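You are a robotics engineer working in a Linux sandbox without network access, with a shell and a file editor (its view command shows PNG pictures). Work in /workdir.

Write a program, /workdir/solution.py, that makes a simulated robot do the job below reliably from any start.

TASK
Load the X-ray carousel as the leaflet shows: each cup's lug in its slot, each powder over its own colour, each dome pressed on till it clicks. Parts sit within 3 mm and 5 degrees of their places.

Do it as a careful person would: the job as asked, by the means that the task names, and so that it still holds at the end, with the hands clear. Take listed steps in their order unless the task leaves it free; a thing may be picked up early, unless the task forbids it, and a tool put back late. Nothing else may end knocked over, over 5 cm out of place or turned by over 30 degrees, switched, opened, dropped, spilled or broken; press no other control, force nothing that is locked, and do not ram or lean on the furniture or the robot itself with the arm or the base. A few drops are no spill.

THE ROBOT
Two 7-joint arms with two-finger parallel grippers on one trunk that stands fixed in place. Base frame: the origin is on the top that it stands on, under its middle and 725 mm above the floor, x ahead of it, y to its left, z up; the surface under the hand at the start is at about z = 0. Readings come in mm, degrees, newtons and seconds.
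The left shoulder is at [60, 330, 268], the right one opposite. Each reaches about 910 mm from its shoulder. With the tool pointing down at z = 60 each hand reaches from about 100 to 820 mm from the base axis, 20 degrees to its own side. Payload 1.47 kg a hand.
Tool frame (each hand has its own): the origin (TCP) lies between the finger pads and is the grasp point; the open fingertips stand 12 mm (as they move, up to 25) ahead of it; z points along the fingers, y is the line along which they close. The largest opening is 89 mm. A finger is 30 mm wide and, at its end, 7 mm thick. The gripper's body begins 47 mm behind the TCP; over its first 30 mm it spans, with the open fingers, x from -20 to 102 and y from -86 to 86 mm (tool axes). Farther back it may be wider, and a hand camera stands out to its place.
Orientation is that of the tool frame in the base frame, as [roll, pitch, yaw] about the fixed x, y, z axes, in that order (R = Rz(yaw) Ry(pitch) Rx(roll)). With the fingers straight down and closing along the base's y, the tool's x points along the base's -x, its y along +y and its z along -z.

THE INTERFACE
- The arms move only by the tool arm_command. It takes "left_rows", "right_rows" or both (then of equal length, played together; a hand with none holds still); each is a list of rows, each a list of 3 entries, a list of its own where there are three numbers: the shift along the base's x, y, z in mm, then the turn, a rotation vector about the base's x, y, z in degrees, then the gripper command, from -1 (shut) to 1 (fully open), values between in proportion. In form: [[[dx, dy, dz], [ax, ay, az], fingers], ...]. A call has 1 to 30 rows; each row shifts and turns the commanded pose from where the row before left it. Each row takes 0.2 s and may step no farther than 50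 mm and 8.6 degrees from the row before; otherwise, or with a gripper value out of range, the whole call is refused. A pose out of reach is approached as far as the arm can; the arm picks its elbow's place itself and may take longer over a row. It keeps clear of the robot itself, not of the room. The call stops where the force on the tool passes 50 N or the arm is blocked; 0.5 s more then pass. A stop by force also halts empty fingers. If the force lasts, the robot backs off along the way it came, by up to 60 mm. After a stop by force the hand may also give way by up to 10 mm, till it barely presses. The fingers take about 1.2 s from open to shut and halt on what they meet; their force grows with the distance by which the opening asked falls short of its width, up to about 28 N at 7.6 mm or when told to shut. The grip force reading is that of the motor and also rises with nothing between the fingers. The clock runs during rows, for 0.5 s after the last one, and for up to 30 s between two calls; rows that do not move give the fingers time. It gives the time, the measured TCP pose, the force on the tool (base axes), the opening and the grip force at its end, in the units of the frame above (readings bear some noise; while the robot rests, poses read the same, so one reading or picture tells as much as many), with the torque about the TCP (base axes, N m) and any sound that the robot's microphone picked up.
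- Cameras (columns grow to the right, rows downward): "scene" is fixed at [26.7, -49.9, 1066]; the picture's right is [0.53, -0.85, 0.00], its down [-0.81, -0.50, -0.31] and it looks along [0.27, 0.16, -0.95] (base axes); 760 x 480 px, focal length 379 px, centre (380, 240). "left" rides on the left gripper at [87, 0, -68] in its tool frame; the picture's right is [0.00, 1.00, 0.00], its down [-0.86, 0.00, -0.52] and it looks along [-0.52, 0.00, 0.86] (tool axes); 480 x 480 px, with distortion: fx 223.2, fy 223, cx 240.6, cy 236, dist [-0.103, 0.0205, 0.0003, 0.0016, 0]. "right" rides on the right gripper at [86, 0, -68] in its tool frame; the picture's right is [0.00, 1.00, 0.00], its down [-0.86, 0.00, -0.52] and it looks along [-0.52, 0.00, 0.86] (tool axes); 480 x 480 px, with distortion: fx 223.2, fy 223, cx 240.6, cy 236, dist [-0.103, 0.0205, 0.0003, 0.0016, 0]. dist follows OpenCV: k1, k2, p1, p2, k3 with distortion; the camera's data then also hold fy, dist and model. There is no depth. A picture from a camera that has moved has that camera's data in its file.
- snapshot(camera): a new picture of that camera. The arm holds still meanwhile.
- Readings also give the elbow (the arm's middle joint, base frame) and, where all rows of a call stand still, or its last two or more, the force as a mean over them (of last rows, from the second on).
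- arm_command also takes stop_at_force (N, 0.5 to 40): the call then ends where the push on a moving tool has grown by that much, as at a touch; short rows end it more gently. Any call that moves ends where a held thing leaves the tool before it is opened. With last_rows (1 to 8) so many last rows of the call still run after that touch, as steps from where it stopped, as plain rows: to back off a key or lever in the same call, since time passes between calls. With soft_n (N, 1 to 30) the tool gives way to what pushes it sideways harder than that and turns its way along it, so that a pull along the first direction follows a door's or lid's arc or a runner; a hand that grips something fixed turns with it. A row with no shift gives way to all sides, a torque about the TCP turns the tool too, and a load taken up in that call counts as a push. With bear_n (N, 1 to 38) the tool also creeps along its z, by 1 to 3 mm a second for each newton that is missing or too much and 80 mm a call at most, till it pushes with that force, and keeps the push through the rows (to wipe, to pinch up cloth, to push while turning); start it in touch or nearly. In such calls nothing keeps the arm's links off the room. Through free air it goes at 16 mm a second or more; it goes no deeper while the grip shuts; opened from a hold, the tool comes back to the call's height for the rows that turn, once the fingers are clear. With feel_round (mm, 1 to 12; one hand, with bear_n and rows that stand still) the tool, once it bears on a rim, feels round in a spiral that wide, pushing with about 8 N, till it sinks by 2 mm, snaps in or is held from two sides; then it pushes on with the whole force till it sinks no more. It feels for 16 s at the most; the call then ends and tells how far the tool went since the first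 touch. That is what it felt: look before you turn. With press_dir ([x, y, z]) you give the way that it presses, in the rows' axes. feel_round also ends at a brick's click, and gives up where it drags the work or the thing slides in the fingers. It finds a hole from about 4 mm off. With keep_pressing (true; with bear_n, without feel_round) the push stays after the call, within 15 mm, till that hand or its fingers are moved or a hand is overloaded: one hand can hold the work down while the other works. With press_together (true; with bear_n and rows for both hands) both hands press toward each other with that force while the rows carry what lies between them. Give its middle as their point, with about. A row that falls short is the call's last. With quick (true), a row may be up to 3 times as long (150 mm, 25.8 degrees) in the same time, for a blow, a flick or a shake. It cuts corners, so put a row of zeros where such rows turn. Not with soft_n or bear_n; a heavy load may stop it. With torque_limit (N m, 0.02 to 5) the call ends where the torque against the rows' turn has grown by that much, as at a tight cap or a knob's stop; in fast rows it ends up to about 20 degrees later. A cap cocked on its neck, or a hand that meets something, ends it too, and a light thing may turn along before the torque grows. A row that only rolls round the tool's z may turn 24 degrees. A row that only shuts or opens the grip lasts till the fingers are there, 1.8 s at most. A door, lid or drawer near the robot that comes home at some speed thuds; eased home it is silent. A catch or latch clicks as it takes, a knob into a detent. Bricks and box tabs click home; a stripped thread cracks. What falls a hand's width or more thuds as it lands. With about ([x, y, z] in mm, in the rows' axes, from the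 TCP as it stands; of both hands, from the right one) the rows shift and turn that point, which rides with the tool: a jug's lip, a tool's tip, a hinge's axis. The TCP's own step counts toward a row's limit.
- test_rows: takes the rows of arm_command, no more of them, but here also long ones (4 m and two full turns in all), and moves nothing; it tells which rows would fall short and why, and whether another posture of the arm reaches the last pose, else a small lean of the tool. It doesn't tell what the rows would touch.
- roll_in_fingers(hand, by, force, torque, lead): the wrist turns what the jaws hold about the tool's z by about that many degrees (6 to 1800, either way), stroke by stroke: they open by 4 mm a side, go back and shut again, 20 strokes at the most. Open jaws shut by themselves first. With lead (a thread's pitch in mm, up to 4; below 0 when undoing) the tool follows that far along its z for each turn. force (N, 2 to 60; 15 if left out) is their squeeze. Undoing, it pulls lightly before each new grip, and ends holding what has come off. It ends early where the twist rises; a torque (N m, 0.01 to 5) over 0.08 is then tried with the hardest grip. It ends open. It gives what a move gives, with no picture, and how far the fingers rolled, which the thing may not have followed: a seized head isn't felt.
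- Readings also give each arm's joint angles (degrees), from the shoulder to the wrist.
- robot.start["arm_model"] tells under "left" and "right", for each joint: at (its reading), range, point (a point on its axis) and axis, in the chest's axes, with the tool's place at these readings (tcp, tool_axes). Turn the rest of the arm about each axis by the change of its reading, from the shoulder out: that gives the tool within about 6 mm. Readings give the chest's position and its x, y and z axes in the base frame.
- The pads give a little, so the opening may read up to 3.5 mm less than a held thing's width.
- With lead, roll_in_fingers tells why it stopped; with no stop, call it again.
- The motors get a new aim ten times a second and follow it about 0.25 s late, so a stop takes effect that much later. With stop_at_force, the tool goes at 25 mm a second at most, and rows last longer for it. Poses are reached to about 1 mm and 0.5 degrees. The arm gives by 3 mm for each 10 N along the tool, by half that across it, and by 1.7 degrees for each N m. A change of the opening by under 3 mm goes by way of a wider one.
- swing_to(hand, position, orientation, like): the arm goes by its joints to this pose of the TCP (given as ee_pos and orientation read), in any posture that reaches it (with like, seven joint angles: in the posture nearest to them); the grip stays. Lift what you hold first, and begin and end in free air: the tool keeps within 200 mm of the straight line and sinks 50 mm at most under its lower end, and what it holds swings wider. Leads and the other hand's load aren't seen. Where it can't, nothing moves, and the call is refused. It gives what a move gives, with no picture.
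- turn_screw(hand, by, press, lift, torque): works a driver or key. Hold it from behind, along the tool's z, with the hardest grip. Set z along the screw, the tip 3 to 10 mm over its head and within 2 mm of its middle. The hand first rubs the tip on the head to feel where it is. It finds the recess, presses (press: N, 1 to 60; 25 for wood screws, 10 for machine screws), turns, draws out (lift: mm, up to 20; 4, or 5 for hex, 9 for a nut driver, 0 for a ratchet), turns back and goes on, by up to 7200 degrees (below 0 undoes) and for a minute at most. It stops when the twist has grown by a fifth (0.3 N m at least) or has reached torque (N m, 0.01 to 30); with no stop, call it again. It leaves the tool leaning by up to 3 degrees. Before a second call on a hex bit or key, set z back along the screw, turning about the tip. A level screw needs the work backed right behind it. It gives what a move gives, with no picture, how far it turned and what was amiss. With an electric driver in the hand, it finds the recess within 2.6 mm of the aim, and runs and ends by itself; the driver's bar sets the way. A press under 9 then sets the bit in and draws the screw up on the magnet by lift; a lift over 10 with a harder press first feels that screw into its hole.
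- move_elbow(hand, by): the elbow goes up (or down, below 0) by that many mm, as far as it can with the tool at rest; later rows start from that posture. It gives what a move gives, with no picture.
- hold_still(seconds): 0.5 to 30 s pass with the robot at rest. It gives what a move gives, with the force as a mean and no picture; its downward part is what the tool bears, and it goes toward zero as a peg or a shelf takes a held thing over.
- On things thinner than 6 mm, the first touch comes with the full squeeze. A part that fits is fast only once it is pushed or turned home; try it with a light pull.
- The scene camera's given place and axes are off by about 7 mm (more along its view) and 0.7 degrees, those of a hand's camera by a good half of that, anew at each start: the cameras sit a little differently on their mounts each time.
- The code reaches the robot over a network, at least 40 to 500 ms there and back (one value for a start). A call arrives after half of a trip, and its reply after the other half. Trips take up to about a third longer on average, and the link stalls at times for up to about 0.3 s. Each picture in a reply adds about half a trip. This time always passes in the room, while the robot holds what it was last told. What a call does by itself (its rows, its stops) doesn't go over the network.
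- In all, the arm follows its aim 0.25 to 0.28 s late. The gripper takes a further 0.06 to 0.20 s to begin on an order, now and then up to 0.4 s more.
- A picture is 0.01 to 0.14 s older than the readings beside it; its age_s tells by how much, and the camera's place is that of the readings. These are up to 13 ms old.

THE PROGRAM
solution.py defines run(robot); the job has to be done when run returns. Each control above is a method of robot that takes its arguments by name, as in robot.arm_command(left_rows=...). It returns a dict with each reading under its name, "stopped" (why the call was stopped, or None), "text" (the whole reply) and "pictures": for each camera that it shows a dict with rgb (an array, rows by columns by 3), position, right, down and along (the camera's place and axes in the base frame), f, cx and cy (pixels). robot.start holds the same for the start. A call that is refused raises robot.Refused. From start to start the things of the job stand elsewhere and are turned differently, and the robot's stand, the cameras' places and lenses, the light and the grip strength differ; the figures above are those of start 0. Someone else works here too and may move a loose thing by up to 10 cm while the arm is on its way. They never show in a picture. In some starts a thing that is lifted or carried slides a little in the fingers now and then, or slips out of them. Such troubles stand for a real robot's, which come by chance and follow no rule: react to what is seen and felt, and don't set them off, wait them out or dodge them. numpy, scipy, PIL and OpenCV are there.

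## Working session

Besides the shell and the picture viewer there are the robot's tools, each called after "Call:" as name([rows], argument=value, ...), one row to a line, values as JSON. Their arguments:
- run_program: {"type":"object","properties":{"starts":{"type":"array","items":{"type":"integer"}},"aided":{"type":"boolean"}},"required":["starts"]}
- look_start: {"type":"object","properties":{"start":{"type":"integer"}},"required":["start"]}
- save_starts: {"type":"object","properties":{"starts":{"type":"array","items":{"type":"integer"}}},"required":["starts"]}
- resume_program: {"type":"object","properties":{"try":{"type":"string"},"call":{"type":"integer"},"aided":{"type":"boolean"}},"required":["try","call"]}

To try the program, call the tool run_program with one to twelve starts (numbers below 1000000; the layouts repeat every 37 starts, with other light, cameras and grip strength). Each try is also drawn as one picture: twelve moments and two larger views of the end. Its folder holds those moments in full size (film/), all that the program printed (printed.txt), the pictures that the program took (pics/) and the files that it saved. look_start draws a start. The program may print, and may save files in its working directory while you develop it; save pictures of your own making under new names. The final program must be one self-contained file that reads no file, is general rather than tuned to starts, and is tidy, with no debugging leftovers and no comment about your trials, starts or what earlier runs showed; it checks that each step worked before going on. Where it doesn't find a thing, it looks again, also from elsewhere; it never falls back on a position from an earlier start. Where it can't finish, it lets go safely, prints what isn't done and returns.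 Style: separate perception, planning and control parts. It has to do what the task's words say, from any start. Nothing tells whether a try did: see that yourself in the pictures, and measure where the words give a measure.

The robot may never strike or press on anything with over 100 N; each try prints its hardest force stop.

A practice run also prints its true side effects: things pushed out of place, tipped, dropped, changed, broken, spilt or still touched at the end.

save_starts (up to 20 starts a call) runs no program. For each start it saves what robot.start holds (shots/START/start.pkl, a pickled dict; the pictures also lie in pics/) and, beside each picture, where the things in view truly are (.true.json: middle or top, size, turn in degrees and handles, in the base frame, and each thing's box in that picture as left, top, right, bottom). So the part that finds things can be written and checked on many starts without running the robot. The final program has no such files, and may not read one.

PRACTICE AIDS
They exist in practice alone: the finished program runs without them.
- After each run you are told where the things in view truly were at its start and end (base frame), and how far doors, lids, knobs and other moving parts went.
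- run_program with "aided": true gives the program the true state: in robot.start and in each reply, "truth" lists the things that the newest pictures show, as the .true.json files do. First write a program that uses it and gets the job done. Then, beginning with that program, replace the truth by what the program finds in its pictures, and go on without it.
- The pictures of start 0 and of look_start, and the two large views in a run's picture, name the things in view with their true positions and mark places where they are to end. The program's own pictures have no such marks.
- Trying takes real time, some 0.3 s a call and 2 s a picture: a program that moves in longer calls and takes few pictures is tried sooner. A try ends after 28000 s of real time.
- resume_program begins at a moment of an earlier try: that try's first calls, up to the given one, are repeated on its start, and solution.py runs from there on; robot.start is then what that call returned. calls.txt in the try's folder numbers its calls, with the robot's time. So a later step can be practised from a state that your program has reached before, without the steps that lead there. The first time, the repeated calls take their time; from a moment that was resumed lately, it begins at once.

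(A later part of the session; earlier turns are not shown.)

```bash
cd /workdir && cat src/5_plan.py src/6_choose.py
```

```text
# ======================================================================================
# Planning
# ======================================================================================

HOVER = 80.0            # how far the hand stands back from a part to look at it
PATH_MARGIN = 8.0
CLUTTER_TOP = 26.0      # parts that have not been seen stand no higher
MAX_SWIVEL = 155.0      # of the hand camera, from pointing away from the shoulder
MAX_LUG_ANGLE = 60.0    # between a held cup's lug and the hand camera, which has to see it
MAX_SEATING_LEAN = 24.0
RELAY_COST = 120.0      # of setting a part down on the way, in rows of travel


def tool_pose(position, yaw, lean=0.0):
    """The tool with its fingers down, its camera toward yaw, and its body leaning to the camera's side."""
    return upright(position, yaw) @ frame(turn=[180, 0, 0]) @ frame(turn=np.multiply.outer(lean, [0, -1, 0]))


def backed_off(tools, distance):
    return tools @ frame([0, 0, -distance])


def to_polar(hand, tools):
    """Tool poses as radius, azimuth and height about the shoulder, the camera's swivel, and the lean."""
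    offset = origin(tools) - SHOULDER[hand]
    azimuth = heading(offset)
    return np.stack([length(offset[..., :2]), azimuth, origin(tools)[..., 2],
                     wrap(heading(tools[..., :3, 1]) + 90 - azimuth),
                     -np.degrees(np.arcsin(tools[..., 2, 0]))], -1)


def from_polar(hand, polar):
    radius, azimuth, z, swivel, lean = np.moveaxis(polar, -1, 0)
    position = SHOULDER[hand] * [1, 1, 0] + radius[..., None] * direction(azimuth) + z[..., None] * UP
    return tool_pose(position, azimuth + swivel, lean)


def row_count(start, end):
    """How many rows it takes at an easy pace from one polar pose to another."""
    radius, azimuth, z, swivel, lean = np.moveaxis(end - start, -1, 0)
    arc = np.maximum(start[..., 0], end[..., 0]) * np.radians(azimuth)
    return np.hypot(np.sqrt(radius ** 2 + arc ** 2 + z ** 2) / 36, np.hypot(azimuth + swivel, lean) / 8)


def opening_for(shape):
    return 2 * shape.radius + 14


def carry_height(shape):
    """The least height of a carried part's foot that clears the carousel as it is then loaded."""
    return max(shape.seat + shape.height, KNOB_TOP) + 10


def hand_spheres(gap, shape=None, grip=None):
    """The gripper, and the part that it holds, as rows of centre and radius in the tool's frame."""
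    tip, half = fingertip(gap), gap / 2
    finger = np.array([[x, half + 3.5, tip - 3.5, 3.5] for x in (-11.5, -4, 4, 11.5)]
                      + [[x, half + 5, tip - 19, 7] for x in (-8, 8)]
                      + [[0, half + 10, tip - 42, 15], [0, half + 22, tip - 65, 17],
                         [0, half + 28, tip - 85, 17], [0, 28, -90, 42]])
    body = [[0, 0, -130, 52], [0, 0, -190, 52], [0, 0, -255, 55],
            [92, 0, -78, 22], [62, 0, -105, 14], [-60, 0, -115, 16]]
    load = np.c_[apply(grip, circle(shape.radius - 4, 7, 45.0)), np.full(8, 7)] if shape else np.empty((0, 4))
    return np.vstack([finger, finger * [1, -1, 1, 1], body, load])


def rod_distance(points, start, end):
    along = np.clip((points - start) @ (end - start) / length(end - start) ** 2, 0, 1)
    return length(points - start - along[..., None] * (end - start))


def solid_distance(excess):
    """Distance to a box or post from how far a point lies beyond its faces; below zero inside."""
    return length(np.maximum(excess, 0)) + np.minimum(excess.max(-1), 0)


class Space:
    """The room that one hand has to move in."""

    def __init__(self, world, arms, hand, spheres, without=None):
        self.hand, self.spheres, self.leaflet = hand, spheres, world.leaflet
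        self.posts = np.array([[*place[:2], radius, top] for place, radius, top in standing_things(world, without)])
        self.fences = room_fences(world)
        other = arms[OTHER[hand]]
        wrist, palm, camera = apply(other.tool, np.array([[0, 0, -WRIST_BACK], [0, 0, -40], [92, 0, -78]]))
        self.rods = [(*MAST, 25), (SHOULDER[OTHER[hand]], other.elbow, 95), (other.elbow, wrist, 90),
                     (wrist, palm, 85), (palm, camera, 35)]

    def slack(self, tools, floor=0.0):
        """For each tool pose, the distance to each obstacle and to each limit of the arm."""
        centres = apply(tools, self.spheres[:, :3])
        z = centres[..., 2:]
        beside = length(centres[..., None, :2] - self.posts[:, :2]) - self.posts[:, 2]
        across, back, _ = np.moveaxis((centres - origin(self.leaflet)) @ self.leaflet[:3, :3], -1, 0)
        _, depth, height = leaflet_point(0, LEAFLET_LENGTH)
        sheet = np.stack([np.abs(across) - LEAFLET_HALF_WIDTH, np.maximum(
            z[..., 0] - height, (z[..., 0] * depth - back * height) / LEAFLET_LENGTH)], -1)
        plate = np.maximum(MAST_PLATE[0] - centres, centres - MAST_PLATE[1])
        walls = [np.maximum((limits - centres @ normals.T).min(-1), z[..., 0] - top)
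                 for normals, limits, top in self.fences]
        distances = np.concatenate([
            z - floor, solid_distance(np.stack([beside, z - self.posts[:, 3]], -1)),
            np.stack([solid_distance(sheet) - 14, solid_distance(plate) - 4, *walls,
                      *(rod_distance(centres, start, end) - radius for start, end, radius in self.rods)], -1)], -1)
        return np.concatenate([(distances - self.spheres[:, 3:]).min(-2), reach_slack(self.hand, tools)], -1)

    def clearance(self, tools, floor=0.0):
        return self.slack(tools, floor).min(-1)


def standing_things(world, without):
    """Place, radius and height of all round things, but for one part or station."""
    yield MAST[0], MAST_FOOT_RADIUS + 3, MAST_FOOT_TOP
    for shoulder in SHOULDER.values():
        yield shoulder, FLANGE_RADIUS + 3, FLANGE_TOP + 3
        yield shoulder, 58, 340
    for part in world.parts:
        if part is not without and part.error < 10:
            yield origin(part.pose), part.shape.radius, origin(part.pose)[2] + part.shape.height
            if part.lug_seen:
                yield apply(part.pose, np.array([[LUG_END - 4, 0, 0]]))[0], 5, origin(part.pose)[2] + LUG_TOP
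    if world.carousel is not None:
        yield origin(world.carousel), PLATE_RADIUS, PLATE_TOP
        yield origin(world.carousel), KNOB_RADIUS, KNOB_TOP
        for colour in STATIONS:
            if colour != without:
                centre = origin(world.seat(colour, CUP))
                yield centre, RING_OUTER, RING_TOP
                yield centre, CUP.radius, world.stack_top(colour)


def room_fences(world):
    """Normals, limits and heights of fences inside which no wall or furnishing can be.

    The bench runs about along the leaflet. Walls can only lie beyond the leaflet, the robot and the
    parts; low things such as boxes may stand nearer, along the back.
    """
    def fence(angles, supports, top):
        normals = direction(yaw_of(world.leaflet) + np.array(angles, float))
        return normals, np.max([point @ normals.T + room for points, room in supports for point in points], 0), top

    def corners(half_width, back):
        return apply(world.leaflet, lattice([-half_width, half_width], [back], [0]))

    walls = [(corners(LEAFLET_HALF_WIDTH, 190), 10), (corners(680, -200), 0),
             (SHOULDER.values(), 220), (world.places, 160)]
    boxes = [(corners(LEAFLET_HALF_WIDTH, 50), 0), (corners(680, -200), 0), (world.places, 60)]
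    return [fence([-20, 0, 20, 70, 80, 90, 100, 110, 160, 180, 200], walls, 2000),
            fence([70, 80, 90, 100, 110], boxes, 68)]


def reach_slack(hand, tools):
    """How far the arm is from being too stretched, too folded, or too twisted at these poses."""
    axis = tools[..., :3, 2]
    wrist = origin(tools) - WRIST_BACK * axis - SHOULDER[hand]
    outward = unit(wrist * [1, 1, 0])
    joint = wrist - WRIST_OFFSET * unit(outward - axis * (outward * axis).sum(-1, keepdims=True))
    swivel = wrap(heading(tools[..., :3, 1]) + 90 - heading(wrist))
    return np.stack([ARM_LENGTH - 14 - length(joint), length(wrist[..., :2]) - 196,
                     MAX_SWIVEL - np.abs(swivel), MAX_SWIVEL - np.abs(to_polar(hand, tools)[..., 3])], -1)


def plan_path(space, posture, goal, rng):
    """Tool poses, one a row, on a free way to the goal; None where none is found.

    The way is sought over random poses in between, and its legs are checked only when they are wanted.
    """
    def leg(first, second, density=1.0):
        count = int(density * costs[first, second]) + 1
        return from_polar(space.hand, np.linspace(nodes[first], nodes[second], count + 1)[1:])

    ends = to_polar(space.hand, np.array([posture.tool, goal]))
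    if abs(ends[0, 3]) > MAX_SWIVEL:
        twist = posture.joints[6] * np.sign(SHOULDER[space.hand][1])
        ends[0, 3] = twist + wrap(ends[0, 3] - twist)
    needed = np.minimum(space.slack(from_polar(space.hand, ends), CLUTTER_TOP).min(0) - 1, PATH_MARGIN)
    vias = ends[0] + (ends[1] - ends[0]) * (rng.uniform(-0.2, 1.2, (500, 1)) + rng.normal(0, 0.25, (500, 5))).clip(0, 1)
    scatter = rng.normal(0, [130, 20, 110, 30, 4], (500, 5)) * rng.uniform(0, 1, (500, 1))
    vias += np.where([0, 0, 1, 0, 0], np.abs(scatter) * rng.integers(0, 2, (500, 1)), scatter)
    nodes = np.vstack([ends, vias[space.clearance(from_polar(space.hand, vias), CLUTTER_TOP) > PATH_MARGIN][:150]])
    costs = row_count(nodes[:, None], nodes[None]) + 0.01
    graph, checked = costs + 1 + 0.05 * np.maximum(nodes[:, 2] - ends[:, 2].max(), 0), set()
    for _ in range(900):
        _, previous = dijkstra(graph, indices=0, return_predecessors=True)
        if previous[1] < 0:
            break
        route = [1]
        while route[0] != 0:
            route.insert(0, previous[route[0]])
        legs = list(zip(route, route[1:]))
        for pair in set(legs) - checked:
            checked.add(pair)
            if (space.slack(leg(*pair, density=2.5), CLUTTER_TOP) < needed).any():
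                graph[pair] = 0
        if all(graph[pair] for pair in legs):
            return np.concatenate([leg(*pair) for pair in legs])
    return None


# ---- Choosing grasps, places and viewpoints -----------------------------------------------

class Grasp(NamedTuple):
    """A way to pick up a part. Without a station, the part has to be set down somewhere handier."""
    cost: float
    hand: str
    part: Part
    tool: np.ndarray
    station: str


def pose_cost(space, tools):
    """What speaks against working at these poses, counted in rows of travel; infinite if they are blocked."""
    room = reach_slack(space.hand, tools).min(-1)
    reached = room > 1
    room[reached] = np.min([space.clearance(backed_off(tools[reached], share * HOVER), floor=-99)
                            for share in (0, 0.3, 0.6, 1)], 0)
    radius, _, _, swivel, lean = to_polar(space.hand, tools).T
    cost = 2 * np.maximum(10 - room, 0) + np.maximum(radius - 520, 0) / 12 + (swivel / 70) ** 2 + 1.5 * np.abs(lean)
    return np.where(room > 1, cost, np.inf)


def grip_poses(shape, yaws, leans):
    """Tool poses, in a part's frame, that take it by its wall. A leaning tool grips near its tips' low corner."""
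    off_centre = np.clip(leans / 2, -7, 7)
    lowest = np.where((np.abs(leans) <= MAX_SEATING_LEAN) | (shape is CUP), shape.free, DOME.free)
    height = lowest + (FINGER_HALF_WIDTH - np.abs(off_centre)) * np.abs(np.sin(np.radians(leans)))
    to_tcp = np.stack(np.broadcast_arrays(-off_centre, 0, -fingertip(2 * shape.radius)), -1)
    return tool_pose(np.multiply.outer(height, UP), yaws, leans) @ frame(to_tcp)


def hand_grasps(world, arms, hand, shape, parts):
    """The grasps by which one hand can lift these parts, each with every station that it can then serve."""
    yaws, leans = lattice(np.arange(-180, 180, 10), np.arange(-36, 37, 6)).T
    holds, spheres = grip_poses(shape, yaws, leans), hand_spheres(opening_for(shape))
    lug_angles = np.abs(yaws) * (shape is CUP)
    seatable = (np.abs(leans) <= MAX_SEATING_LEAN) & (lug_angles <= MAX_LUG_ANGLE)
    same_grip = np.eye(seatable.sum()) if shape is CUP else leans[seatable, None] == leans[seatable]
    seatings = {}
    for station in world.stations_for(shape):
        seats = world.seat(station, shape) @ holds[seatable]
        cost = pose_cost(Space(world, arms, hand, spheres, station), seats) + (lug_angles[seatable] / 18) ** 2
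        seatings[station] = to_polar(hand, seats), np.where(same_grip, cost, np.inf)
    for part in parts:
        tools = part.pose @ holds
        polar = to_polar(hand, tools)
        picking = pose_cost(Space(world, arms, hand, spheres, part), tools) \
            + row_count(to_polar(hand, arms[hand].tool), polar)
        yield from (Grasp(cost + RELAY_COST, hand, part, tool, "") for cost, tool in zip(picking, tools))
        for station in world.stations_for(shape, part.colour):
            seats, seating = seatings[station]
            costs = picking[seatable] + (seating + row_count(polar[seatable, None], seats)).min(1)
            yield from (Grasp(cost, hand, part, tool, station) for cost, tool in zip(costs, tools[seatable]))


def plan_grasps(world, arms, shape, parts, busy_hand):
    """The possible grasps of these parts, the best first. Changing hands and doubtful parts cost extra."""
    def rank(grasp):
        return grasp.cost + 30 * (grasp.hand != busy_hand) + 150 * max(0.45 - grasp.part.score, 0) \
            + 60 * grasp.part.failures

    grasps = [grasp for hand in HANDS for grasp in hand_grasps(world, arms, hand, shape, parts)]
    return sorted((grasp for grasp in grasps if np.isfinite(grasp.cost)), key=rank)


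def cheapest_first(poses, costs):
    return [poses[index] for index in np.argsort(costs) if np.isfinite(costs[index])]


def plan_seating(world, arms, hand, station, shape, grip):
    """Tool poses that put the held part in its place, the best first."""
    turns = upright(yaw=np.zeros(1) if shape is CUP else np.arange(0, 360, 10.0))
    seats = world.seat(station, shape) @ turns @ np.linalg.inv(grip)
    space = Space(world, arms, hand, hand_spheres(opening_for(shape)), station)
    return cheapest_first(seats, pose_cost(space, seats)
                          + row_count(to_polar(hand, arms[hand].tool), to_polar(hand, seats)))


def plan_resting(world, arms, hand, shape, grip):
    """Tool poses that stand the held part on open bench, handy for an arm that reaches the carousel."""
    def distance(point):
        return length((BENCH_CELLS - point)[:, :2])

    bench = cv2.convexHull(np.float32([*world.places, *SHOULDER.values(), origin(world.carousel)])[:, :2].copy())
    on_bench = np.array([cv2.pointPolygonTest(bench, cell[:2], False) >= 0 for cell in BENCH_CELLS])
    room = np.min([distance(origin(world.carousel)) - PLATE_RADIUS, distance(MAST[0]) - 130,
                   (origin(world.leaflet) - BENCH_CELLS) @ world.leaflet[:3, 1] - 50,
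                   *(distance(origin(part.pose)) - part.shape.radius - part.error for part in world.parts)], 0)
    loader = min(HANDS, key=lambda name: length(origin(world.carousel) - SHOULDER[name]))
    costs = distance(origin(arms[hand].tool)) / 36 + distance(origin(world.carousel)) / 72 \
        + np.maximum(np.abs(distance(SHOULDER[loader]) - 430) - 170, 0) + np.maximum(75 - room, 0)
    spots = cheapest_first(BENCH_CELLS, np.where(on_bench & (room > 45), costs, np.inf))[:25]
    tools = (upright(np.reshape(spots, (-1, 1, 3)), np.arange(0, 360, 15.0)) @ np.linalg.inv(grip)).reshape(-1, 4, 4)
    space = Space(world, arms, hand, hand_spheres(opening_for(shape)))
    return cheapest_first(tools, pose_cost(space, tools) + np.arange(len(tools)) / 60
                          + row_count(to_polar(hand, arms[hand].tool), to_polar(hand, tools)))


def free_poses(world, arms, hand, polar):
    """Those of these polar poses that are well clear of everything, and the rows to each."""
    tools = from_polar(hand, polar)
    free = Space(world, arms, hand, hand_spheres(arms[hand].gap)).clearance(tools, CLUTTER_TOP) > 2 * PATH_MARGIN
    return tools[free], row_count(to_polar(hand, arms[hand].tool), polar[free])


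def plan_parking(world, arms, hand):
    """Poses in which an idle arm is out of the other's way, the best first."""
    outward = np.sign(SHOULDER[hand][1])
    tools, rows = free_poses(world, arms, hand, lattice(
        [260, 320], outward * np.arange(-60, 61, 10), [300, 360], np.arange(-120, 121, 30), [0]))
    between = (SHOULDER[OTHER[hand]] + origin(world.leaflet)) / 2
    return cheapest_first(tools, rows - length((origin(tools) - between)[:, :2]) / 8)


def foresee(view, tool, tools):
    """The views that a hand camera, now at tool, would have from other tool poses."""
    for pose in tools @ np.linalg.inv(tool) @ view.pose:
        moved = copy(view)
        moved.pose = pose
        yield moved


def plan_search(world, arms, views, busy_hand, rng):
    """Hands and poses from which most of the doubtful bench shows, the best first."""
    weights = world.doubt * bench_prior(world, BENCH_CELLS)
    options = []
    for hand, view in views.items():
        grid = lattice([260, 400, 540], np.arange(-100, 101, 25), [170, 320], [-110, 0, 110], [0])
        tools, rows = free_poses(world, arms, hand, grid + rng.uniform(-1, 1, grid.shape) * [30, 12, 20, 25, 0])
        gains = np.array([weights @ cell_quality(seen) for seen in foresee(view, arms[hand].tool, tools)])
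        worth = gains / (rows + (60 if hand == busy_hand else 100))
        options += [(value, hand, tool) for value, tool in zip(worth, tools)]
    return [option[1:] for option in sorted(options, key=lambda option: -option[0])]


def plan_inspection(world, arms, hand, view, swivel, height, offset):
    """Poses near the wished one from which the hand camera sees the carousel, the best first."""
    wished = to_polar(hand, tool_pose(origin(world.carousel) + offset + height * UP, 0))
    wished[3] = swivel
    polar = wished + lattice([-160, -120, -80, -40, 0, 40, 80], [-8, 0, 8], [0, 40], np.arange(-60, 61, 20), [0])
    tools, _ = free_poses(world, arms, hand, polar)
    rings = apply(world.carousel, circle(RING_CIRCLE + 15, RING_TOP))
    shown = np.array([seen.shows(rings).mean() for seen in foresee(view, arms[hand].tool, tools)])
    return cheapest_first(tools, row_count(wished, to_polar(hand, tools)) + 40 * np.maximum(0.8 - shown, 0))
```

```bash
cd /workdir && cat src/7_control.py src/8_job.py
```

```text
# ======================================================================================
# Control
# ======================================================================================

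SEATED = 1.3        # a part that stops within this height of its seat is home
PRESS_FORCES = (8, 16, 26, 34)


def raised(pose, height):
    return frame(height * UP) @ pose


class Arms:
    """The arms' last readings, and the moves that they make."""

    def __init__(self, robot):
        self.robot, self.reading = robot, robot.start
        self.openings = dict.fromkeys(HANDS, FULL_GAP)
        self.heard = ""

    def __getitem__(self, hand):
        position, angles, elbow, joints, gap = (np.array(self.reading[f"{hand}_{name}"], float) for name in (
            "ee_pos", "orientation", "elbow", "joint angles", "finger_gap"))
        turn = Rotation.from_euler("xyz", angles, degrees=True).as_rotvec(degrees=True)
        return Posture(frame(position, turn), elbow, joints, float(gap))

    def rows(self, hand, poses):
        fingers = 2 * self.openings[hand] / FULL_GAP - 1
        return [[(origin(end) - origin(start)).tolist(), turn_between(start, end).tolist(), fingers]
                for start, end in zip([self[hand].tool, *poses], poses)]

    def line(self, hand, goal, step):
        """Poses on the straight way to the goal, at most step apart."""
        start = self[hand].tool
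        shift, turn = origin(goal) - origin(start), turn_between(start, goal)
        shares = np.linspace(0, 1, int(max(length(shift) / step, length(turn) / 6)) + 2)[1:, None]
        return frame(origin(start) + shares * shift, shares * turn) @ frame(-origin(start)) @ start

    def can_follow(self, hand, poses):
        some = poses[::-(len(poses) // 30 + 1)][::-1]
        try:
            return "fall short" not in self.robot.test_rows(**{f"{hand}_rows": self.rows(hand, some)})["text"]
        except self.robot.Refused:
            return False

    def play(self, hand, poses, **manner):
        """Go through the poses; gives the reason if the arm stops short, else None."""
        rows = self.rows(hand, poses)
        for first in range(0, len(rows), 30):
            self.reading = self.robot.arm_command(**{f"{hand}_rows": rows[first:first + 30]}, **manner)
            self.heard += str(self.reading.get("heard") or "")
            if self.reading["stopped"]:
                return self.reading["stopped"]
        return None

    def follow(self, hand, poses, **manner):
        """Go through the poses, and make sure of having arrived."""
        stopped = self.play(hand, [*poses, poses[-1]], **manner)
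        if stopped or length(origin(self[hand].tool) - origin(poses[-1])) > 8:
            raise Setback(f"the {hand} hand fell short ({stopped})")

    def settle(self, hand, goal, tolerance):
        """Correct the pose until it reads within the tolerance, or as near as a few tries get it."""
        for _ in range(4):
            if length(origin(self[hand].tool) - origin(goal)) > tolerance:
                self.follow(hand, self.line(hand, goal, 10))

    def set_opening(self, hand, opening):
        if opening != self.openings[hand]:
            self.openings[hand] = opening
            self.play(hand, [self[hand].tool] * 2)

    def holds(self, hand, shape):
        return self.openings[hand] == 0 and abs(self[hand].gap - 2 * shape.radius) < 3.5

    def height_over(self, hand, goal):
        return (origin(self[hand].tool) - origin(goal))[2]

    def touch_down(self, hand, goal):
        """Lower the held part gently until it bears; gives how far over the goal that is."""
        self.play(hand, self.line(hand, raised(goal, -1.0), 1.2), stop_at_force=3)
        return self.height_over(hand, goal)

    def bear_down(self, hand, force, rows, **manner):
        self.play(hand, [self[hand].tool] * rows, bear_n=force, press_dir=[0, 0, -1], **manner)

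    def press_home(self, hand):
        """Press ever harder until a click is heard; tells whether it was."""
        for force in PRESS_FORCES:
            if not self.clicked():
                self.bear_down(hand, force, 5)
        return self.clicked()

    def clicked(self):
        return "snap" in self.heard or "click" in self.heard

    def untwist(self, hand):
        """Bring the arm back to its plain elbow-up posture. The tool has to be in open air."""
        side = np.sign(SHOULDER[hand][1])
        _, azimuth, _, swivel, _ = to_polar(hand, self[hand].tool)
        try:
            self.reading = self.robot.swing_to(
                hand=hand, position=self.reading[f"{hand}_ee_pos"], orientation=self.reading[f"{hand}_orientation"],
                like=[float(angle) for angle in (-side * azimuth, -15, 0, 130, 0, 60, side * swivel)])
        except self.robot.Refused as refusal:
            raise Setback(f"the {hand} arm cannot be untwisted ({refusal})") from refusal


# ======================================================================================
# The job
# ======================================================================================

MAX_SETBACKS = 24       # for each kind of part
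MAX_SEARCHES = 14       # looks in a row that bring no part to light


class Job:
    """Loads the carousel part by part, checking each step and taking stock after a setback."""

    def __init__(self, robot):
        self.robot, self.world, self.arms = robot, World(), Arms(robot)
        self.cameras = Cameras(robot, self.arms, self.world)
        self.rng = np.random.default_rng(0)
        self.hand = None        # the hand at work; the other is parked
        self.parked = set()
        self.held, self.grip = None, None

    # ---- Getting about ----

    def travel(self, goals, then=lambda goal: goal):
        """Take the hand to the first goal that has a free way and from which the arm can go on to then(goal)."""
        hand, arms = self.hand, self.arms
        load = (self.held.shape, self.grip) if self.held else ()
        space = Space(self.world, arms, hand, hand_spheres(arms[hand].gap, *load))
        for index in spread_out(len(goals)):
            path = plan_path(space, arms[hand], goals[index], self.rng)
            if path is not None and arms.can_follow(hand, [*path, then(goals[index])]):
                self.parked.discard(hand)
                arms.follow(hand, path)
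                return index
        raise Setback(f"the {hand} hand has no free way")

    def park(self):
        if self.hand not in self.parked:
            self.travel(plan_parking(self.world, self.arms, self.hand))
            if abs(self.arms[self.hand].joints[2]) > 60:
                self.arms.untwist(self.hand)
            self.parked.add(self.hand)

    def take_turn(self, hand):
        """Give the bench to this hand."""
        self.hand = OTHER[hand]
        self.park()
        self.hand = hand

    # ---- Looking ----

    def look(self, camera=None):
        view = self.cameras.view(camera or self.hand)
        self.cameras.note(view)
        return view

    def survey(self):
        """Find the leaflet, which tells how the bench lies, and then all that shows from the start."""
        pictures = self.robot.start["pictures"]
        for _ in range(3):
            views = [self.cameras.view(camera, pictures.get(camera)) for camera in (*HANDS, "scene")]
            self.world.leaflet, pictures = find_leaflet(views), {}
            if self.world.leaflet is not None:
                for view in views:
                    hide_leaflet(view, self.world.leaflet)
                    self.cameras.note(view)
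                return
        raise Setback("the leaflet is not to be seen")

    def search(self):
        """Look once more, from where most of the doubtful bench shows."""
        views = {hand: self.cameras.hand_view(hand, self.robot.start["pictures"][hand]) for hand in HANDS}
        options = plan_search(self.world, self.arms, views, self.hand, self.rng)
        if options:
            self.take_turn(options[0][0])
            self.travel([tool for hand, tool in options if hand == self.hand])
            self.look()
        self.look("scene")

    def inspect(self, swivel, height, offset=np.zeros(3)):
        """A view of the carousel from above."""
        blank = self.cameras.hand_view(self.hand, self.robot.start["pictures"][self.hand])
        self.travel(plan_inspection(self.world, self.arms, self.hand, blank, swivel, height, offset))
        return self.cameras.view(self.hand)

    def calibrate(self):
        """Find how the hand's camera sits, from three views of the carousel."""
        hand, world = self.hand, self.world
        self.arms.set_opening(hand, FULL_GAP)
        _, azimuth, _, swivel, _ = to_polar(hand, self.arms[hand].tool)
        views = []
        for side, height in zip(np.copysign(1, swivel) * np.array([1, 0, -1]), (130, 90, 110)):
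            views.append(self.inspect(115 * side, height, 30 * direction(azimuth + 115 * side)))
            self.cameras.note(copy(views[-1]))
        result = calibrate_camera(views, world.carousel, world)
        if result is None:
            self.look("scene")
            raise Setback("the views of the carousel do not agree")
        self.cameras.mounts[hand], world.carousel = self.cameras.mounts[hand] @ result[0], result[1]
        self.cameras.calibrated.add(hand)

    # ---- Handling one part ----

    def wanted(self, shape):
        return [part for part in self.world.parts if part.shape is shape and self.world.stations_for(shape, part.colour)]

    def grasps(self, shape, parts):
        """Grasps of these parts, judged as if the idle arm were parked already."""
        return plan_grasps(self.world, self.arms, shape, parts, self.hand)

    def hover(self, grasps):
        """Go to stand over the part, ready for the best of these grasps that the hand can reach."""
        grasps = [grasp for grasp in grasps if grasp.hand == self.hand]
        return grasps[self.travel([backed_off(grasp.tool, HOVER) for grasp in grasps],
                                  lambda goal: backed_off(goal, -HOVER))]

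    def reach_for(self, hand, part):
        """Bring the hand over the part and look closely; gives the grasp to take."""
        self.take_turn(hand)
        if hand not in self.cameras.calibrated:
            self.calibrate()
        self.arms.openings[hand] = opening_for(part.shape)
        measured = False
        for _ in range(5):
            if part not in self.world.parts:
                raise Setback(f"a {part} is not where it was seen")
            grasp = self.hover(self.grasps(part.shape, [part]))
            if measured:
                return grasp
            before = part.pose
            self.look()
            measured = part.pose is not before and part.error < 2 and (part.lug_seen or part.shape is not CUP
                                                                       or not grasp.station)
        raise Setback(f"a {part} cannot be measured")

    def pick(self, grasp):
        hand, part, arms = self.hand, grasp.part, self.arms
        arms.follow(hand, arms.line(hand, backed_off(grasp.tool, 30), 25))
        arms.follow(hand, arms.line(hand, grasp.tool, 5), stop_at_force=8)
        arms.settle(hand, grasp.tool, 0.9)
        arms.set_opening(hand, 0)
        if not arms.holds(hand, part.shape):
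            raise Setback(f"the {hand} hand did not get hold of the {part}")
        part.pose, part.lug_seen = measure_standing(self.cameras.view(hand), part.shape, part.pose, part.colour)
        self.world.parts.remove(part)
        self.held, self.grip = part, np.linalg.inv(arms[hand].tool) @ part.pose
        self.lift()

    def lift(self):
        """Draw the hand back along its axis until it, and what it holds, is over all that stands around."""
        tool = self.arms[self.hand].tool
        wanted = carry_height(self.held.shape) - origin(tool @ self.grip)[2] if self.held else 105 - origin(tool)[2]
        if wanted > 2:
            self.arms.follow(self.hand, self.arms.line(self.hand, backed_off(tool, wanted / -tool[2, 2]), 20))

    def check_load(self):
        """Measure how the part now sits in the fingers; gives the view, with the part masked."""
        view, tool = self.cameras.view(self.hand), self.arms[self.hand].tool
        if not self.arms.holds(self.hand, self.held.shape):
            raise Setback(f"the {self.held} slipped out")
        grip = measure_held(view, self.held, tool, self.grip)
        if grip is None:
            raise Setback(f"the {self.held} does not sit well in the fingers")
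        self.grip = grip
        hide_part(view, self.held.shape, tool @ grip, 2)
        return view

    def carry(self, plan):
        """Carry the part over the best of the planned places; gives that one."""
        tools = plan()
        if not tools:
            raise Setback(f"there is no room to put the {self.held} down")
        height = carry_height(self.held.shape) - origin(tools[0] @ self.grip)[2]
        return tools[self.travel([raised(tool, height) for tool in tools], lambda goal: raised(goal, -height))]

    def let_go(self):
        self.arms.set_opening(self.hand, opening_for(self.held.shape) - 4)
        self.held = None
        self.lift()

    def rest(self):
        """Stand the held part on open bench."""
        def plan():
            return plan_resting(self.world, self.arms, self.hand, part.shape, self.grip)

        part = self.held
        self.carry(plan)
        self.cameras.note(self.check_load())
        goal = self.carry(plan)
        self.arms.follow(self.hand, self.arms.line(self.hand, raised(goal, 6), 5), stop_at_force=5)
        self.arms.touch_down(self.hand, raised(goal, -3))
        pose = self.arms[self.hand].tool @ self.grip
        part.pose, part.error = upright(origin(pose) * [1, 1, 0], yaw_of(pose)), 5.0
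        self.world.parts.append(part)
        self.let_go()

    def seat(self, station):
        """Put the held part in its place at a station, and press it on if it is a dome."""
        def plan():
            return plan_seating(world, arms, hand, station, part.shape, self.grip)

        hand, part, arms, world = self.hand, self.held, self.arms, self.world
        for attempt in range(4):
            self.carry(plan)
            expected = world.carousel
            if not self.cameras.note_carousel(self.check_load()):
                if not self.cameras.note_carousel(self.cameras.view("scene")):
                    raise Setback("the carousel is not where it was")
            elif length(origin(world.carousel) - origin(expected)) < 10:
                if self.insert(station, feel=attempt > 1):
                    world.loaded[station] += 1
                    self.let_go()
                    self.look()
                    return
                self.lift()
        raise Setback(f"the {part} does not go into its place")

    def insert(self, station, feel):
        hand, shape, arms = self.hand, self.held.shape, self.arms
        seat = self.world.seat(station, shape)
        if shape is not CUP:
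            seat = upright(origin(seat), yaw_of(arms[hand].tool @ self.grip))
        goal = seat @ np.linalg.inv(self.grip)
        entry = raised(goal, shape.depth + 2)
        arms.follow(hand, arms.line(hand, entry, 5), stop_at_force=6)
        arms.settle(hand, entry, 0.45)
        arms.heard = ""
        height = arms.touch_down(hand, goal)
        if height > SEATED and feel:
            arms.bear_down(hand, 8, 3, feel_round=4)
        if shape is DOME:
            return arms.height_over(hand, goal) < 4 and arms.press_home(hand)
        return arms.height_over(hand, goal) < SEATED

    # ---- The whole ----

    def recover(self):
        """After a setback: set down what is held, or note where it fell, and get the hand clear."""
        hand, arms = self.hand, self.arms
        if self.held and arms.holds(hand, self.held.shape):
            self.lift()
            self.rest()
        elif hand:
            if self.held:
                self.world.suspect(origin(arms[hand].tool))
            if arms.openings[hand] == 0:
                arms.set_opening(hand, opening_for(CUP))
            self.held = None
            self.lift()
            self.look()

    def load_next(self, shape):
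        for _ in range(MAX_SEARCHES):
            grasps = self.world.carousel is not None and self.grasps(shape, self.wanted(shape))
            if grasps:
                break
            self.search()
        else:
            return False
        grasps[0].part.failures += 1
        grasp = self.reach_for(grasps[0].hand, grasps[0].part)
        self.pick(grasp)
        grasp.part.failures -= 1
        if grasp.station:
            self.seat(grasp.station)
        else:
            self.rest()
        return True

    def load_all(self, shape):
        troubled = False
        for _ in range(MAX_SETBACKS):
            try:
                if troubled:
                    self.recover()
                    troubled = False
                if not self.world.stations_for(shape) or not self.load_next(shape):
                    return
            except Setback as setback:
                print(f"Setback: {setback}.")
                troubled = True


def spread_out(count):
    """A few of the indices below count: the first ones, and then ever fewer."""
    return [index for index in (0, 1, 2, 4, 7, 12, 20, 33, 54, 88) if index < count]


def run(robot):
    job = Job(robot)
    job.survey()
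    for shape in STACK:
        job.load_all(shape)
    job.park()
    print(job.world.loaded)
```

```bash
cd /workdir && cat dev/hooks.py dev/mk.sh dev/ed.py dev/ld.py dev/cu.py dev/tr.py dev/p1.py; ls runs
```

```text
# ---------------- development hooks (not part of the final program) ----------------
import pickle as _pk, time as _tm, traceback as _tb
np.set_printoptions(suppress=True, precision=1, linewidth=220)
_LOG = open('log.txt', 'w'); _REC = []
def _log(*a): print(*a, file=_LOG, flush=True)
class _Spy:
    def __init__(s, r): s.r = r; s.start = r.start; s.Refused = r.Refused; s.n = 0; s.last = r.start; s.truth = None
    def __getattr__(s, name):
        f = getattr(s.r, name)
        def g(**k):
            s.n += 1; r = f(**k)
            if name == 'snapshot':
                s.truth = r.get('truth'); j = s.job
                _REC.append(dict(n=s.n, cam=k['camera'], pic=r['pictures'][k['camera']], read={'truth': s.truth}, last={a: b for a, b in s.last.items() if a not in ('pictures', 'arm_model')},
                    tag=[f.name for f in _tb.extract_stack() if f.name in vars(Job)], mount=j.cameras.mounts.get(k['camera']), cal=k['camera'] in j.cameras.calibrated, grip=j.grip, held=j.held and (j.held.shape.name, j.held.colour),
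                    loaded=dict(j.world.loaded), carousel=j.world.carousel, leaflet=j.world.leaflet))
                _log(f'   #{s.n} snap {len(_REC)-1} {k["camera"]}')
            elif name == 'test_rows':
                if 'every row' not in r['text']: _log(f'   #{s.n} TEST', r['text'][:330].replace('\n', ' '))
            else:
                h = k.get('hand') or ('left' if 'left_rows' in k else 'right'); s.last = r
                _log(f'   #{s.n} t{r["t"]} {name[:5]} {h[0]} n{len(k.get(h+"_rows", []))}', {a: b for a, b in k.items() if a in ('stop_at_force', 'bear_n', 'feel_round', 'soft_n')} or '', np.array(r[h+'_ee_pos']), np.array(r[h+'_orientation']), 'F', np.array(r[h+'_force']), 'gap', r[h+'_finger_gap'],
                     'J', np.round(r[h+'_joint angles']).astype(int), ('STOP ' + r['stopped'][:90]) if r['stopped'] else '', ('HEARD ' + str(r['heard'])) if r.get('heard') else '')
            return r
        return g
def _p(T): return f'{origin(T)} yaw {yaw_of(T):.1f} tilt {min(tilt_of(T),180-tilt_of(T)):.1f}'
def _g(T): return f'{np.round(origin(T),2).tolist()} pitch {np.degrees(np.arcsin(T[0,2])):.1f} spin {yaw_of(T):.1f}'
def _true(spy, T):
    if not spy.truth: return ''
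    t = min([t for t in spy.truth if 'sample' in t['name'] and 'carou' not in t['name']] or spy.truth, key=lambda t: length(np.array(t['centre']) - origin(T) - [0, 0, 10]))
    c = np.array([*t['centre'][:2], t['foot_top_z'][0]]) - (4 * direction(t['yaw']) if 'cup' in t['name'] else 0)
    return f"| TRUE {t['name']} err {origin(T)-c} yaw {t['yaw']} tilt {t['tilt']}"
def _wrap(cls, name, pre=None, post=None):
    f = getattr(cls, name)
    def g(self, *a, **k):
        if pre: _log(name, pre(self, *a, **k))
        try: r = f(self, *a, **k)
        except Setback as e:
            if not hasattr(e, 'seen'): _log('SETBACK in', name, e); e.seen = 1
            raise
        if post: _log(' ', name, '->', post(self, r, *a, **k))
        return r
    setattr(cls, name, g)
def _parts(w): return ' '.join(f"{str(p)[0]}{p.shape.name[0] if p.colour else ''}{origin(p.pose)[:2 if p.pose[2,3]<1 else 3].round().astype(int).tolist()}e{p.error:.0f}s{p.score*10:.0f}{'L'*p.lug_seen}".replace(' ', '') for p in w.parts)
_wrap(Job, 'survey', None, lambda j, r: _p(j.world.leaflet) + _parts(j.world))
_wrap(Job, 'search', lambda j: '', lambda j, r: _parts(j.world))
_wrap(Job, 'calibrate', lambda j: j.hand, lambda j, r: f'{origin(j.cameras.mounts[j.hand])} {_p(j.world.carousel)}')
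_wrap(Job, 'reach_for', lambda j, h, p: f'=========== {h} {p} {_p(p.pose)} real {_tm.time()-_T0:.0f} | {_parts(j.world)}', lambda j, g, h, p: f'{g.station or "RELAY"} cost {g.cost:.0f} {_p(p.pose)} tool {to_polar(h, g.tool)} {_true(j.robot, p.pose)}')
_wrap(Job, 'pick', None, lambda j, r, g: _g(j.grip))
_wrap(Job, 'check_load', None, lambda j, r: _g(j.grip) + _true(j.robot, j.arms[j.hand].tool @ j.grip))
_wrap(Job, 'insert', lambda j, s, *a, **k: f'{s} {a} {k} carousel {_p(j.world.carousel)}', lambda j, r, *a, **k: r)
_wrap(Arms, 'touch_down', lambda a, h, g: f'off {origin(a[h].tool)-origin(g)}', lambda a, r, h, g: f'off {origin(a[h].tool)-origin(g)}')
for _n in ('recover', 'rest', 'park'): _wrap(Job, _n, lambda j, *a: j.hand)
for _n in ('seat', 'travel', 'load_next'): _wrap(Job, _n)
_run = run
def run(robot):
    global _T0
    _T0 = _tm.time(); spy = _Spy(robot); init = Job.__init__
    def hook(self, r): init(self, r); spy.job = self
    Job.__init__ = hook
    try: _run(spy)
    finally: _pk.dump(_REC, open('shots.pkl', 'wb')); _log('END real', _tm.time() - _T0)
#!/bin/bash
cd /workdir; cat src/[1-8]_*.py > solution.py; [ "$1" = final ] || cat dev/hooks.py $1 >> solution.py; python3 -m py_compile solution.py; wc -l solution.py
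def rep(f,*pairs):
    p='/workdir/src/'+f; s=open(p).read()
    for a,b in zip(pairs[::2],pairs[1::2]):
        assert a in s,(f,a[:60]); s=s.replace(a,b)
    open(p,'w').write(s)
def cut(f,start,end,new):
    p='/workdir/src/'+f; s=open(p).read(); i=s.index(start); j=s.index(end,i+1) if end else len(s)
    open(p,'w').write(s[:i]+new+s[j:])
import glob,sys,types,time,pickle
from tr import *
def _load():
    src=''.join(open(f).read() for f in sorted(glob.glob('/workdir/src/[1-8]_*.py')))
    open('/workdir/dev/sol_built.py','w').write(src)
_load()
from sol_built import *
import sol_built as S
np.set_printoptions(suppress=True,precision=2,linewidth=200)
def tool_of(d,h):
    T=frame(d[h+'_ee_pos']); T[:3,:3]=Rotation.from_euler('xyz',d[h+'_orientation'],degrees=True).as_matrix(); return T
def start_views(d):
    out={}
    for c,p in d['pictures'].items():
        v=View(p,camera_pose(p)); hide_stand(v)
        for h in HANDS:
            if h==c: hide_gripper(v,tool_of(d,h),d[h+'_finger_gap'],5)
            else: hide_arm(v,h,np.array(d[h+'_elbow']),tool_of(d,h))
        out[c]=v
    return out
def true_leaflet(L):
    l=[t for t in L if t['kind']=='leaflet'][0]; return upright([*l['xy'],0],l['yaw'])@frame([0,-96,0])
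def true_carousel(L):
    l=[t for t in L if t['kind']=='carousel'][0]; return upright([*l['xy'],0],l['yaw']+45)
def draw(v):
    im=v.rgb[:,:,::-1].clip(0,255).copy(); im[v.clear<.5]=im[v.clear<.5]*.7+[60,0,0]; return im.astype('uint8')

def crop(v,px,half,size,items=(),text=''):
    k=size/(2*half); M=np.array([[k,0,size/2-k*px[0]],[0,k,size/2-k*px[1]]])
    im=cv2.warpAffine(v.rgb[:,:,::-1].copy(),M,(size,size),flags=cv2.INTER_CUBIC); im=(255*(im.clip(0,255)/255)**.75).astype('uint8')
    for pts,col in items:
        for p in v.project(pts)@M[:,:2].T+M[:,2]: cv2.circle(im,(int(p[0]*16),int(p[1]*16)),12,col,-1,cv2.LINE_AA,4)
    cv2.putText(im,text,(2,11),0,.4,(0,255,255),1); return im
def save_sheet(o,n,name='/workdir/m.png'):
    o=list(o)
    while len(o)%n: o.append(0*o[0])
    cv2.imwrite(name,np.vstack([np.hstack(o[i:i+n]) for i in range(0,len(o),n)]))
from ld import *
def shots(r): return pickle.load(open(f'/workdir/runs/{r}/shots.pkl','rb'))
def mount0(s): return np.linalg.inv(tool_of(s['last'],s['cam']))@camera_pose(s['pic'])
def mkview(s,M,margin=2):
    T=tool_of(s['last'],s['cam']); v=View(s['pic'],T@M); hide_gripper(v,T,s['last'][s['cam']+'_finger_gap'],margin); v.tool=T; return v
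def truths(s):
    out=[]
    for t in s['read'].get('truth') or []:
        t=dict(t); n=t['name']; t['kind']='cup' if 'cup' in n else 'dome' if 'dome' in n else 'carousel' if 'carou' in n else n.split()[0]
        a=np.radians(t['yaw']); t['xy']=np.array(t['centre'][:2])-(4*np.array([np.cos(a),np.sin(a)]) if t['kind']=='cup' else 0); out.append(t)
    return out
def calib(S,idx):
    M=mount0(S[idx[0]]); vs=[mkview(S[i],M,6) for i in idx]; w=World(); c=find_carousel(vs[0],w); r=calibrate_camera(vs,c,w); return M@r[0],r[1],r[0]
import json,os,pickle,numpy as np
def layout(s):
    T={}
    for q in sorted(int(d) for d in os.listdir('/workdir/shots')):
        if q%37==s%37:
            for c in ['scene','left','right']:
                for t in json.load(open(f'/workdir/shots/{q}/pics/000_{c}.true.json'))['things']: T[(t['name'],tuple(t['centre']))]=t
    out=[]
    for t in T.values():
        t=dict(t); n=t['name']; t['kind']='cup' if 'cup' in n else 'dome' if 'dome' in n else 'carousel' if 'carou' in n else n.split()[0]
        a=np.radians(t['yaw']); t['xy']=np.array(t['centre'][:2])-(4*np.array([np.cos(a),np.sin(a)]) if t['kind']=='cup' else 0); out.append(t)
    return out
def start(s): return pickle.load(open(f'/workdir/shots/{s}/start.pkl','rb'))
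from ld import *
def posture(d,h): return Posture(tool_of(d,h),np.array(d[h+'_elbow']),np.array(d[h+'_joint angles']),d[h+'_finger_gap'])
def true_world(s):
    L=layout(s); w=World(true_leaflet(L),true_carousel(L))
    for t in L:
        if t['kind'] in ('box','leaflet','carousel'): continue
        sh=CUP if t['kind']=='cup' else DOME if t['kind']=='dome' else POWDER
        w.parts.append(Part(sh,upright([*t['xy'],0],t['yaw']),t['kind'] if sh is POWDER else '',sh is CUP,.8,1)); w.places.append(np.array([*t['xy'],0]))
    return w
def at(h,tool,gap=58):
    az=heading(origin(tool)-SHOULDER[h]); return Posture(tool,SHOULDER[h]+[0,0,285]-90*direction(az),np.zeros(7),gap)
if __name__=='__main__':
  rng=np.random.default_rng(0)
  for s in range(int(sys.argv[1]),int(sys.argv[2])):
    d=start(s); w=true_world(s); arms={h:posture(d,h) for h in HANDS}; o=f'{s}'; park={}; tp=0;tg=0
    def go(h,goal,sph=None,wo=None):
        global tp
        t0=time.time(); p=plan_path(Space(w,arms,h,hand_spheres(arms[h].gap) if sph is None else sph,wo),arms[h],goal,rng); tp=max(tp,time.time()-t0); arms[h]=at(h,goal); return '' if p is not None else '!PATH'
    for h in HANDS:
        park[h]=plan_parking(w,arms,h)[0]; o+=f" {to_polar(h,park[h])[1]:.0f}"+go(h,park[h])
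    busy='left'
    for sh in STACK:
        while w.stations_for(sh):
            P=[p for p in w.parts if p.shape is sh]
            t0=time.time(); G=plan_grasps(w,{h:at(h,park[h]) for h in HANDS},sh,P,busy); tg=max(tg,time.time()-t0)
            if not G:
                if P: o+=f' NOGRASP{[origin(p.pose)[:2].round().tolist() for p in P]}'
                for c in w.stations_for(sh): w.loaded[c]+=1
                break
            g=G[0]; h=g.hand
            if h!=busy: o+=go(busy,plan_parking(w,arms,busy)[0]); busy=h
            o+=" "+h[0]+(f"{to_polar(h,g.tool)[4]:.0f}" if g.station and abs(to_polar(h,g.tool)[4])>1 else "")+go(h,backed_off(g.tool,HOVER)); grip=np.linalg.inv(g.tool)@g.part.pose; w.parts.remove(g.part)
            H=carry_height(sh); arms[h]=at(h,backed_off(g.tool,H/-g.tool[2,2])); sph=hand_spheres(2*sh.radius,sh,grip)
            if g.station:
                T=plan_seating(w,arms,h,g.station,sh,grip)[0]; o+=go(h,frame([0,0,H-sh.seat])@T,sph); w.loaded[g.station]+=1
            else:
                T=plan_resting(w,arms,h,sh,grip)[0]; o+=f"[{sh.name[0]}{origin(g.part.pose)[:2].round().astype(int).tolist()} {to_polar(h,g.tool)[4]:.0f}]".replace(' ','')+go(h,frame([0,0,H])@T,sph); g.part.pose=T@grip; g.part.failures+=.1; w.parts.append(g.part)
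                if g.part.failures>.25: o+='LOOP'; w.parts.remove(g.part)
            arms[h]=at(h,backed_off(T,HOVER))
    print(o,f'{tp:.1f} {tg:.1f}')
003_start3
004_start3
005_start3
006_start3
007_start40
007_start77
008_start3
009_start5
010_start13
011_start13
```

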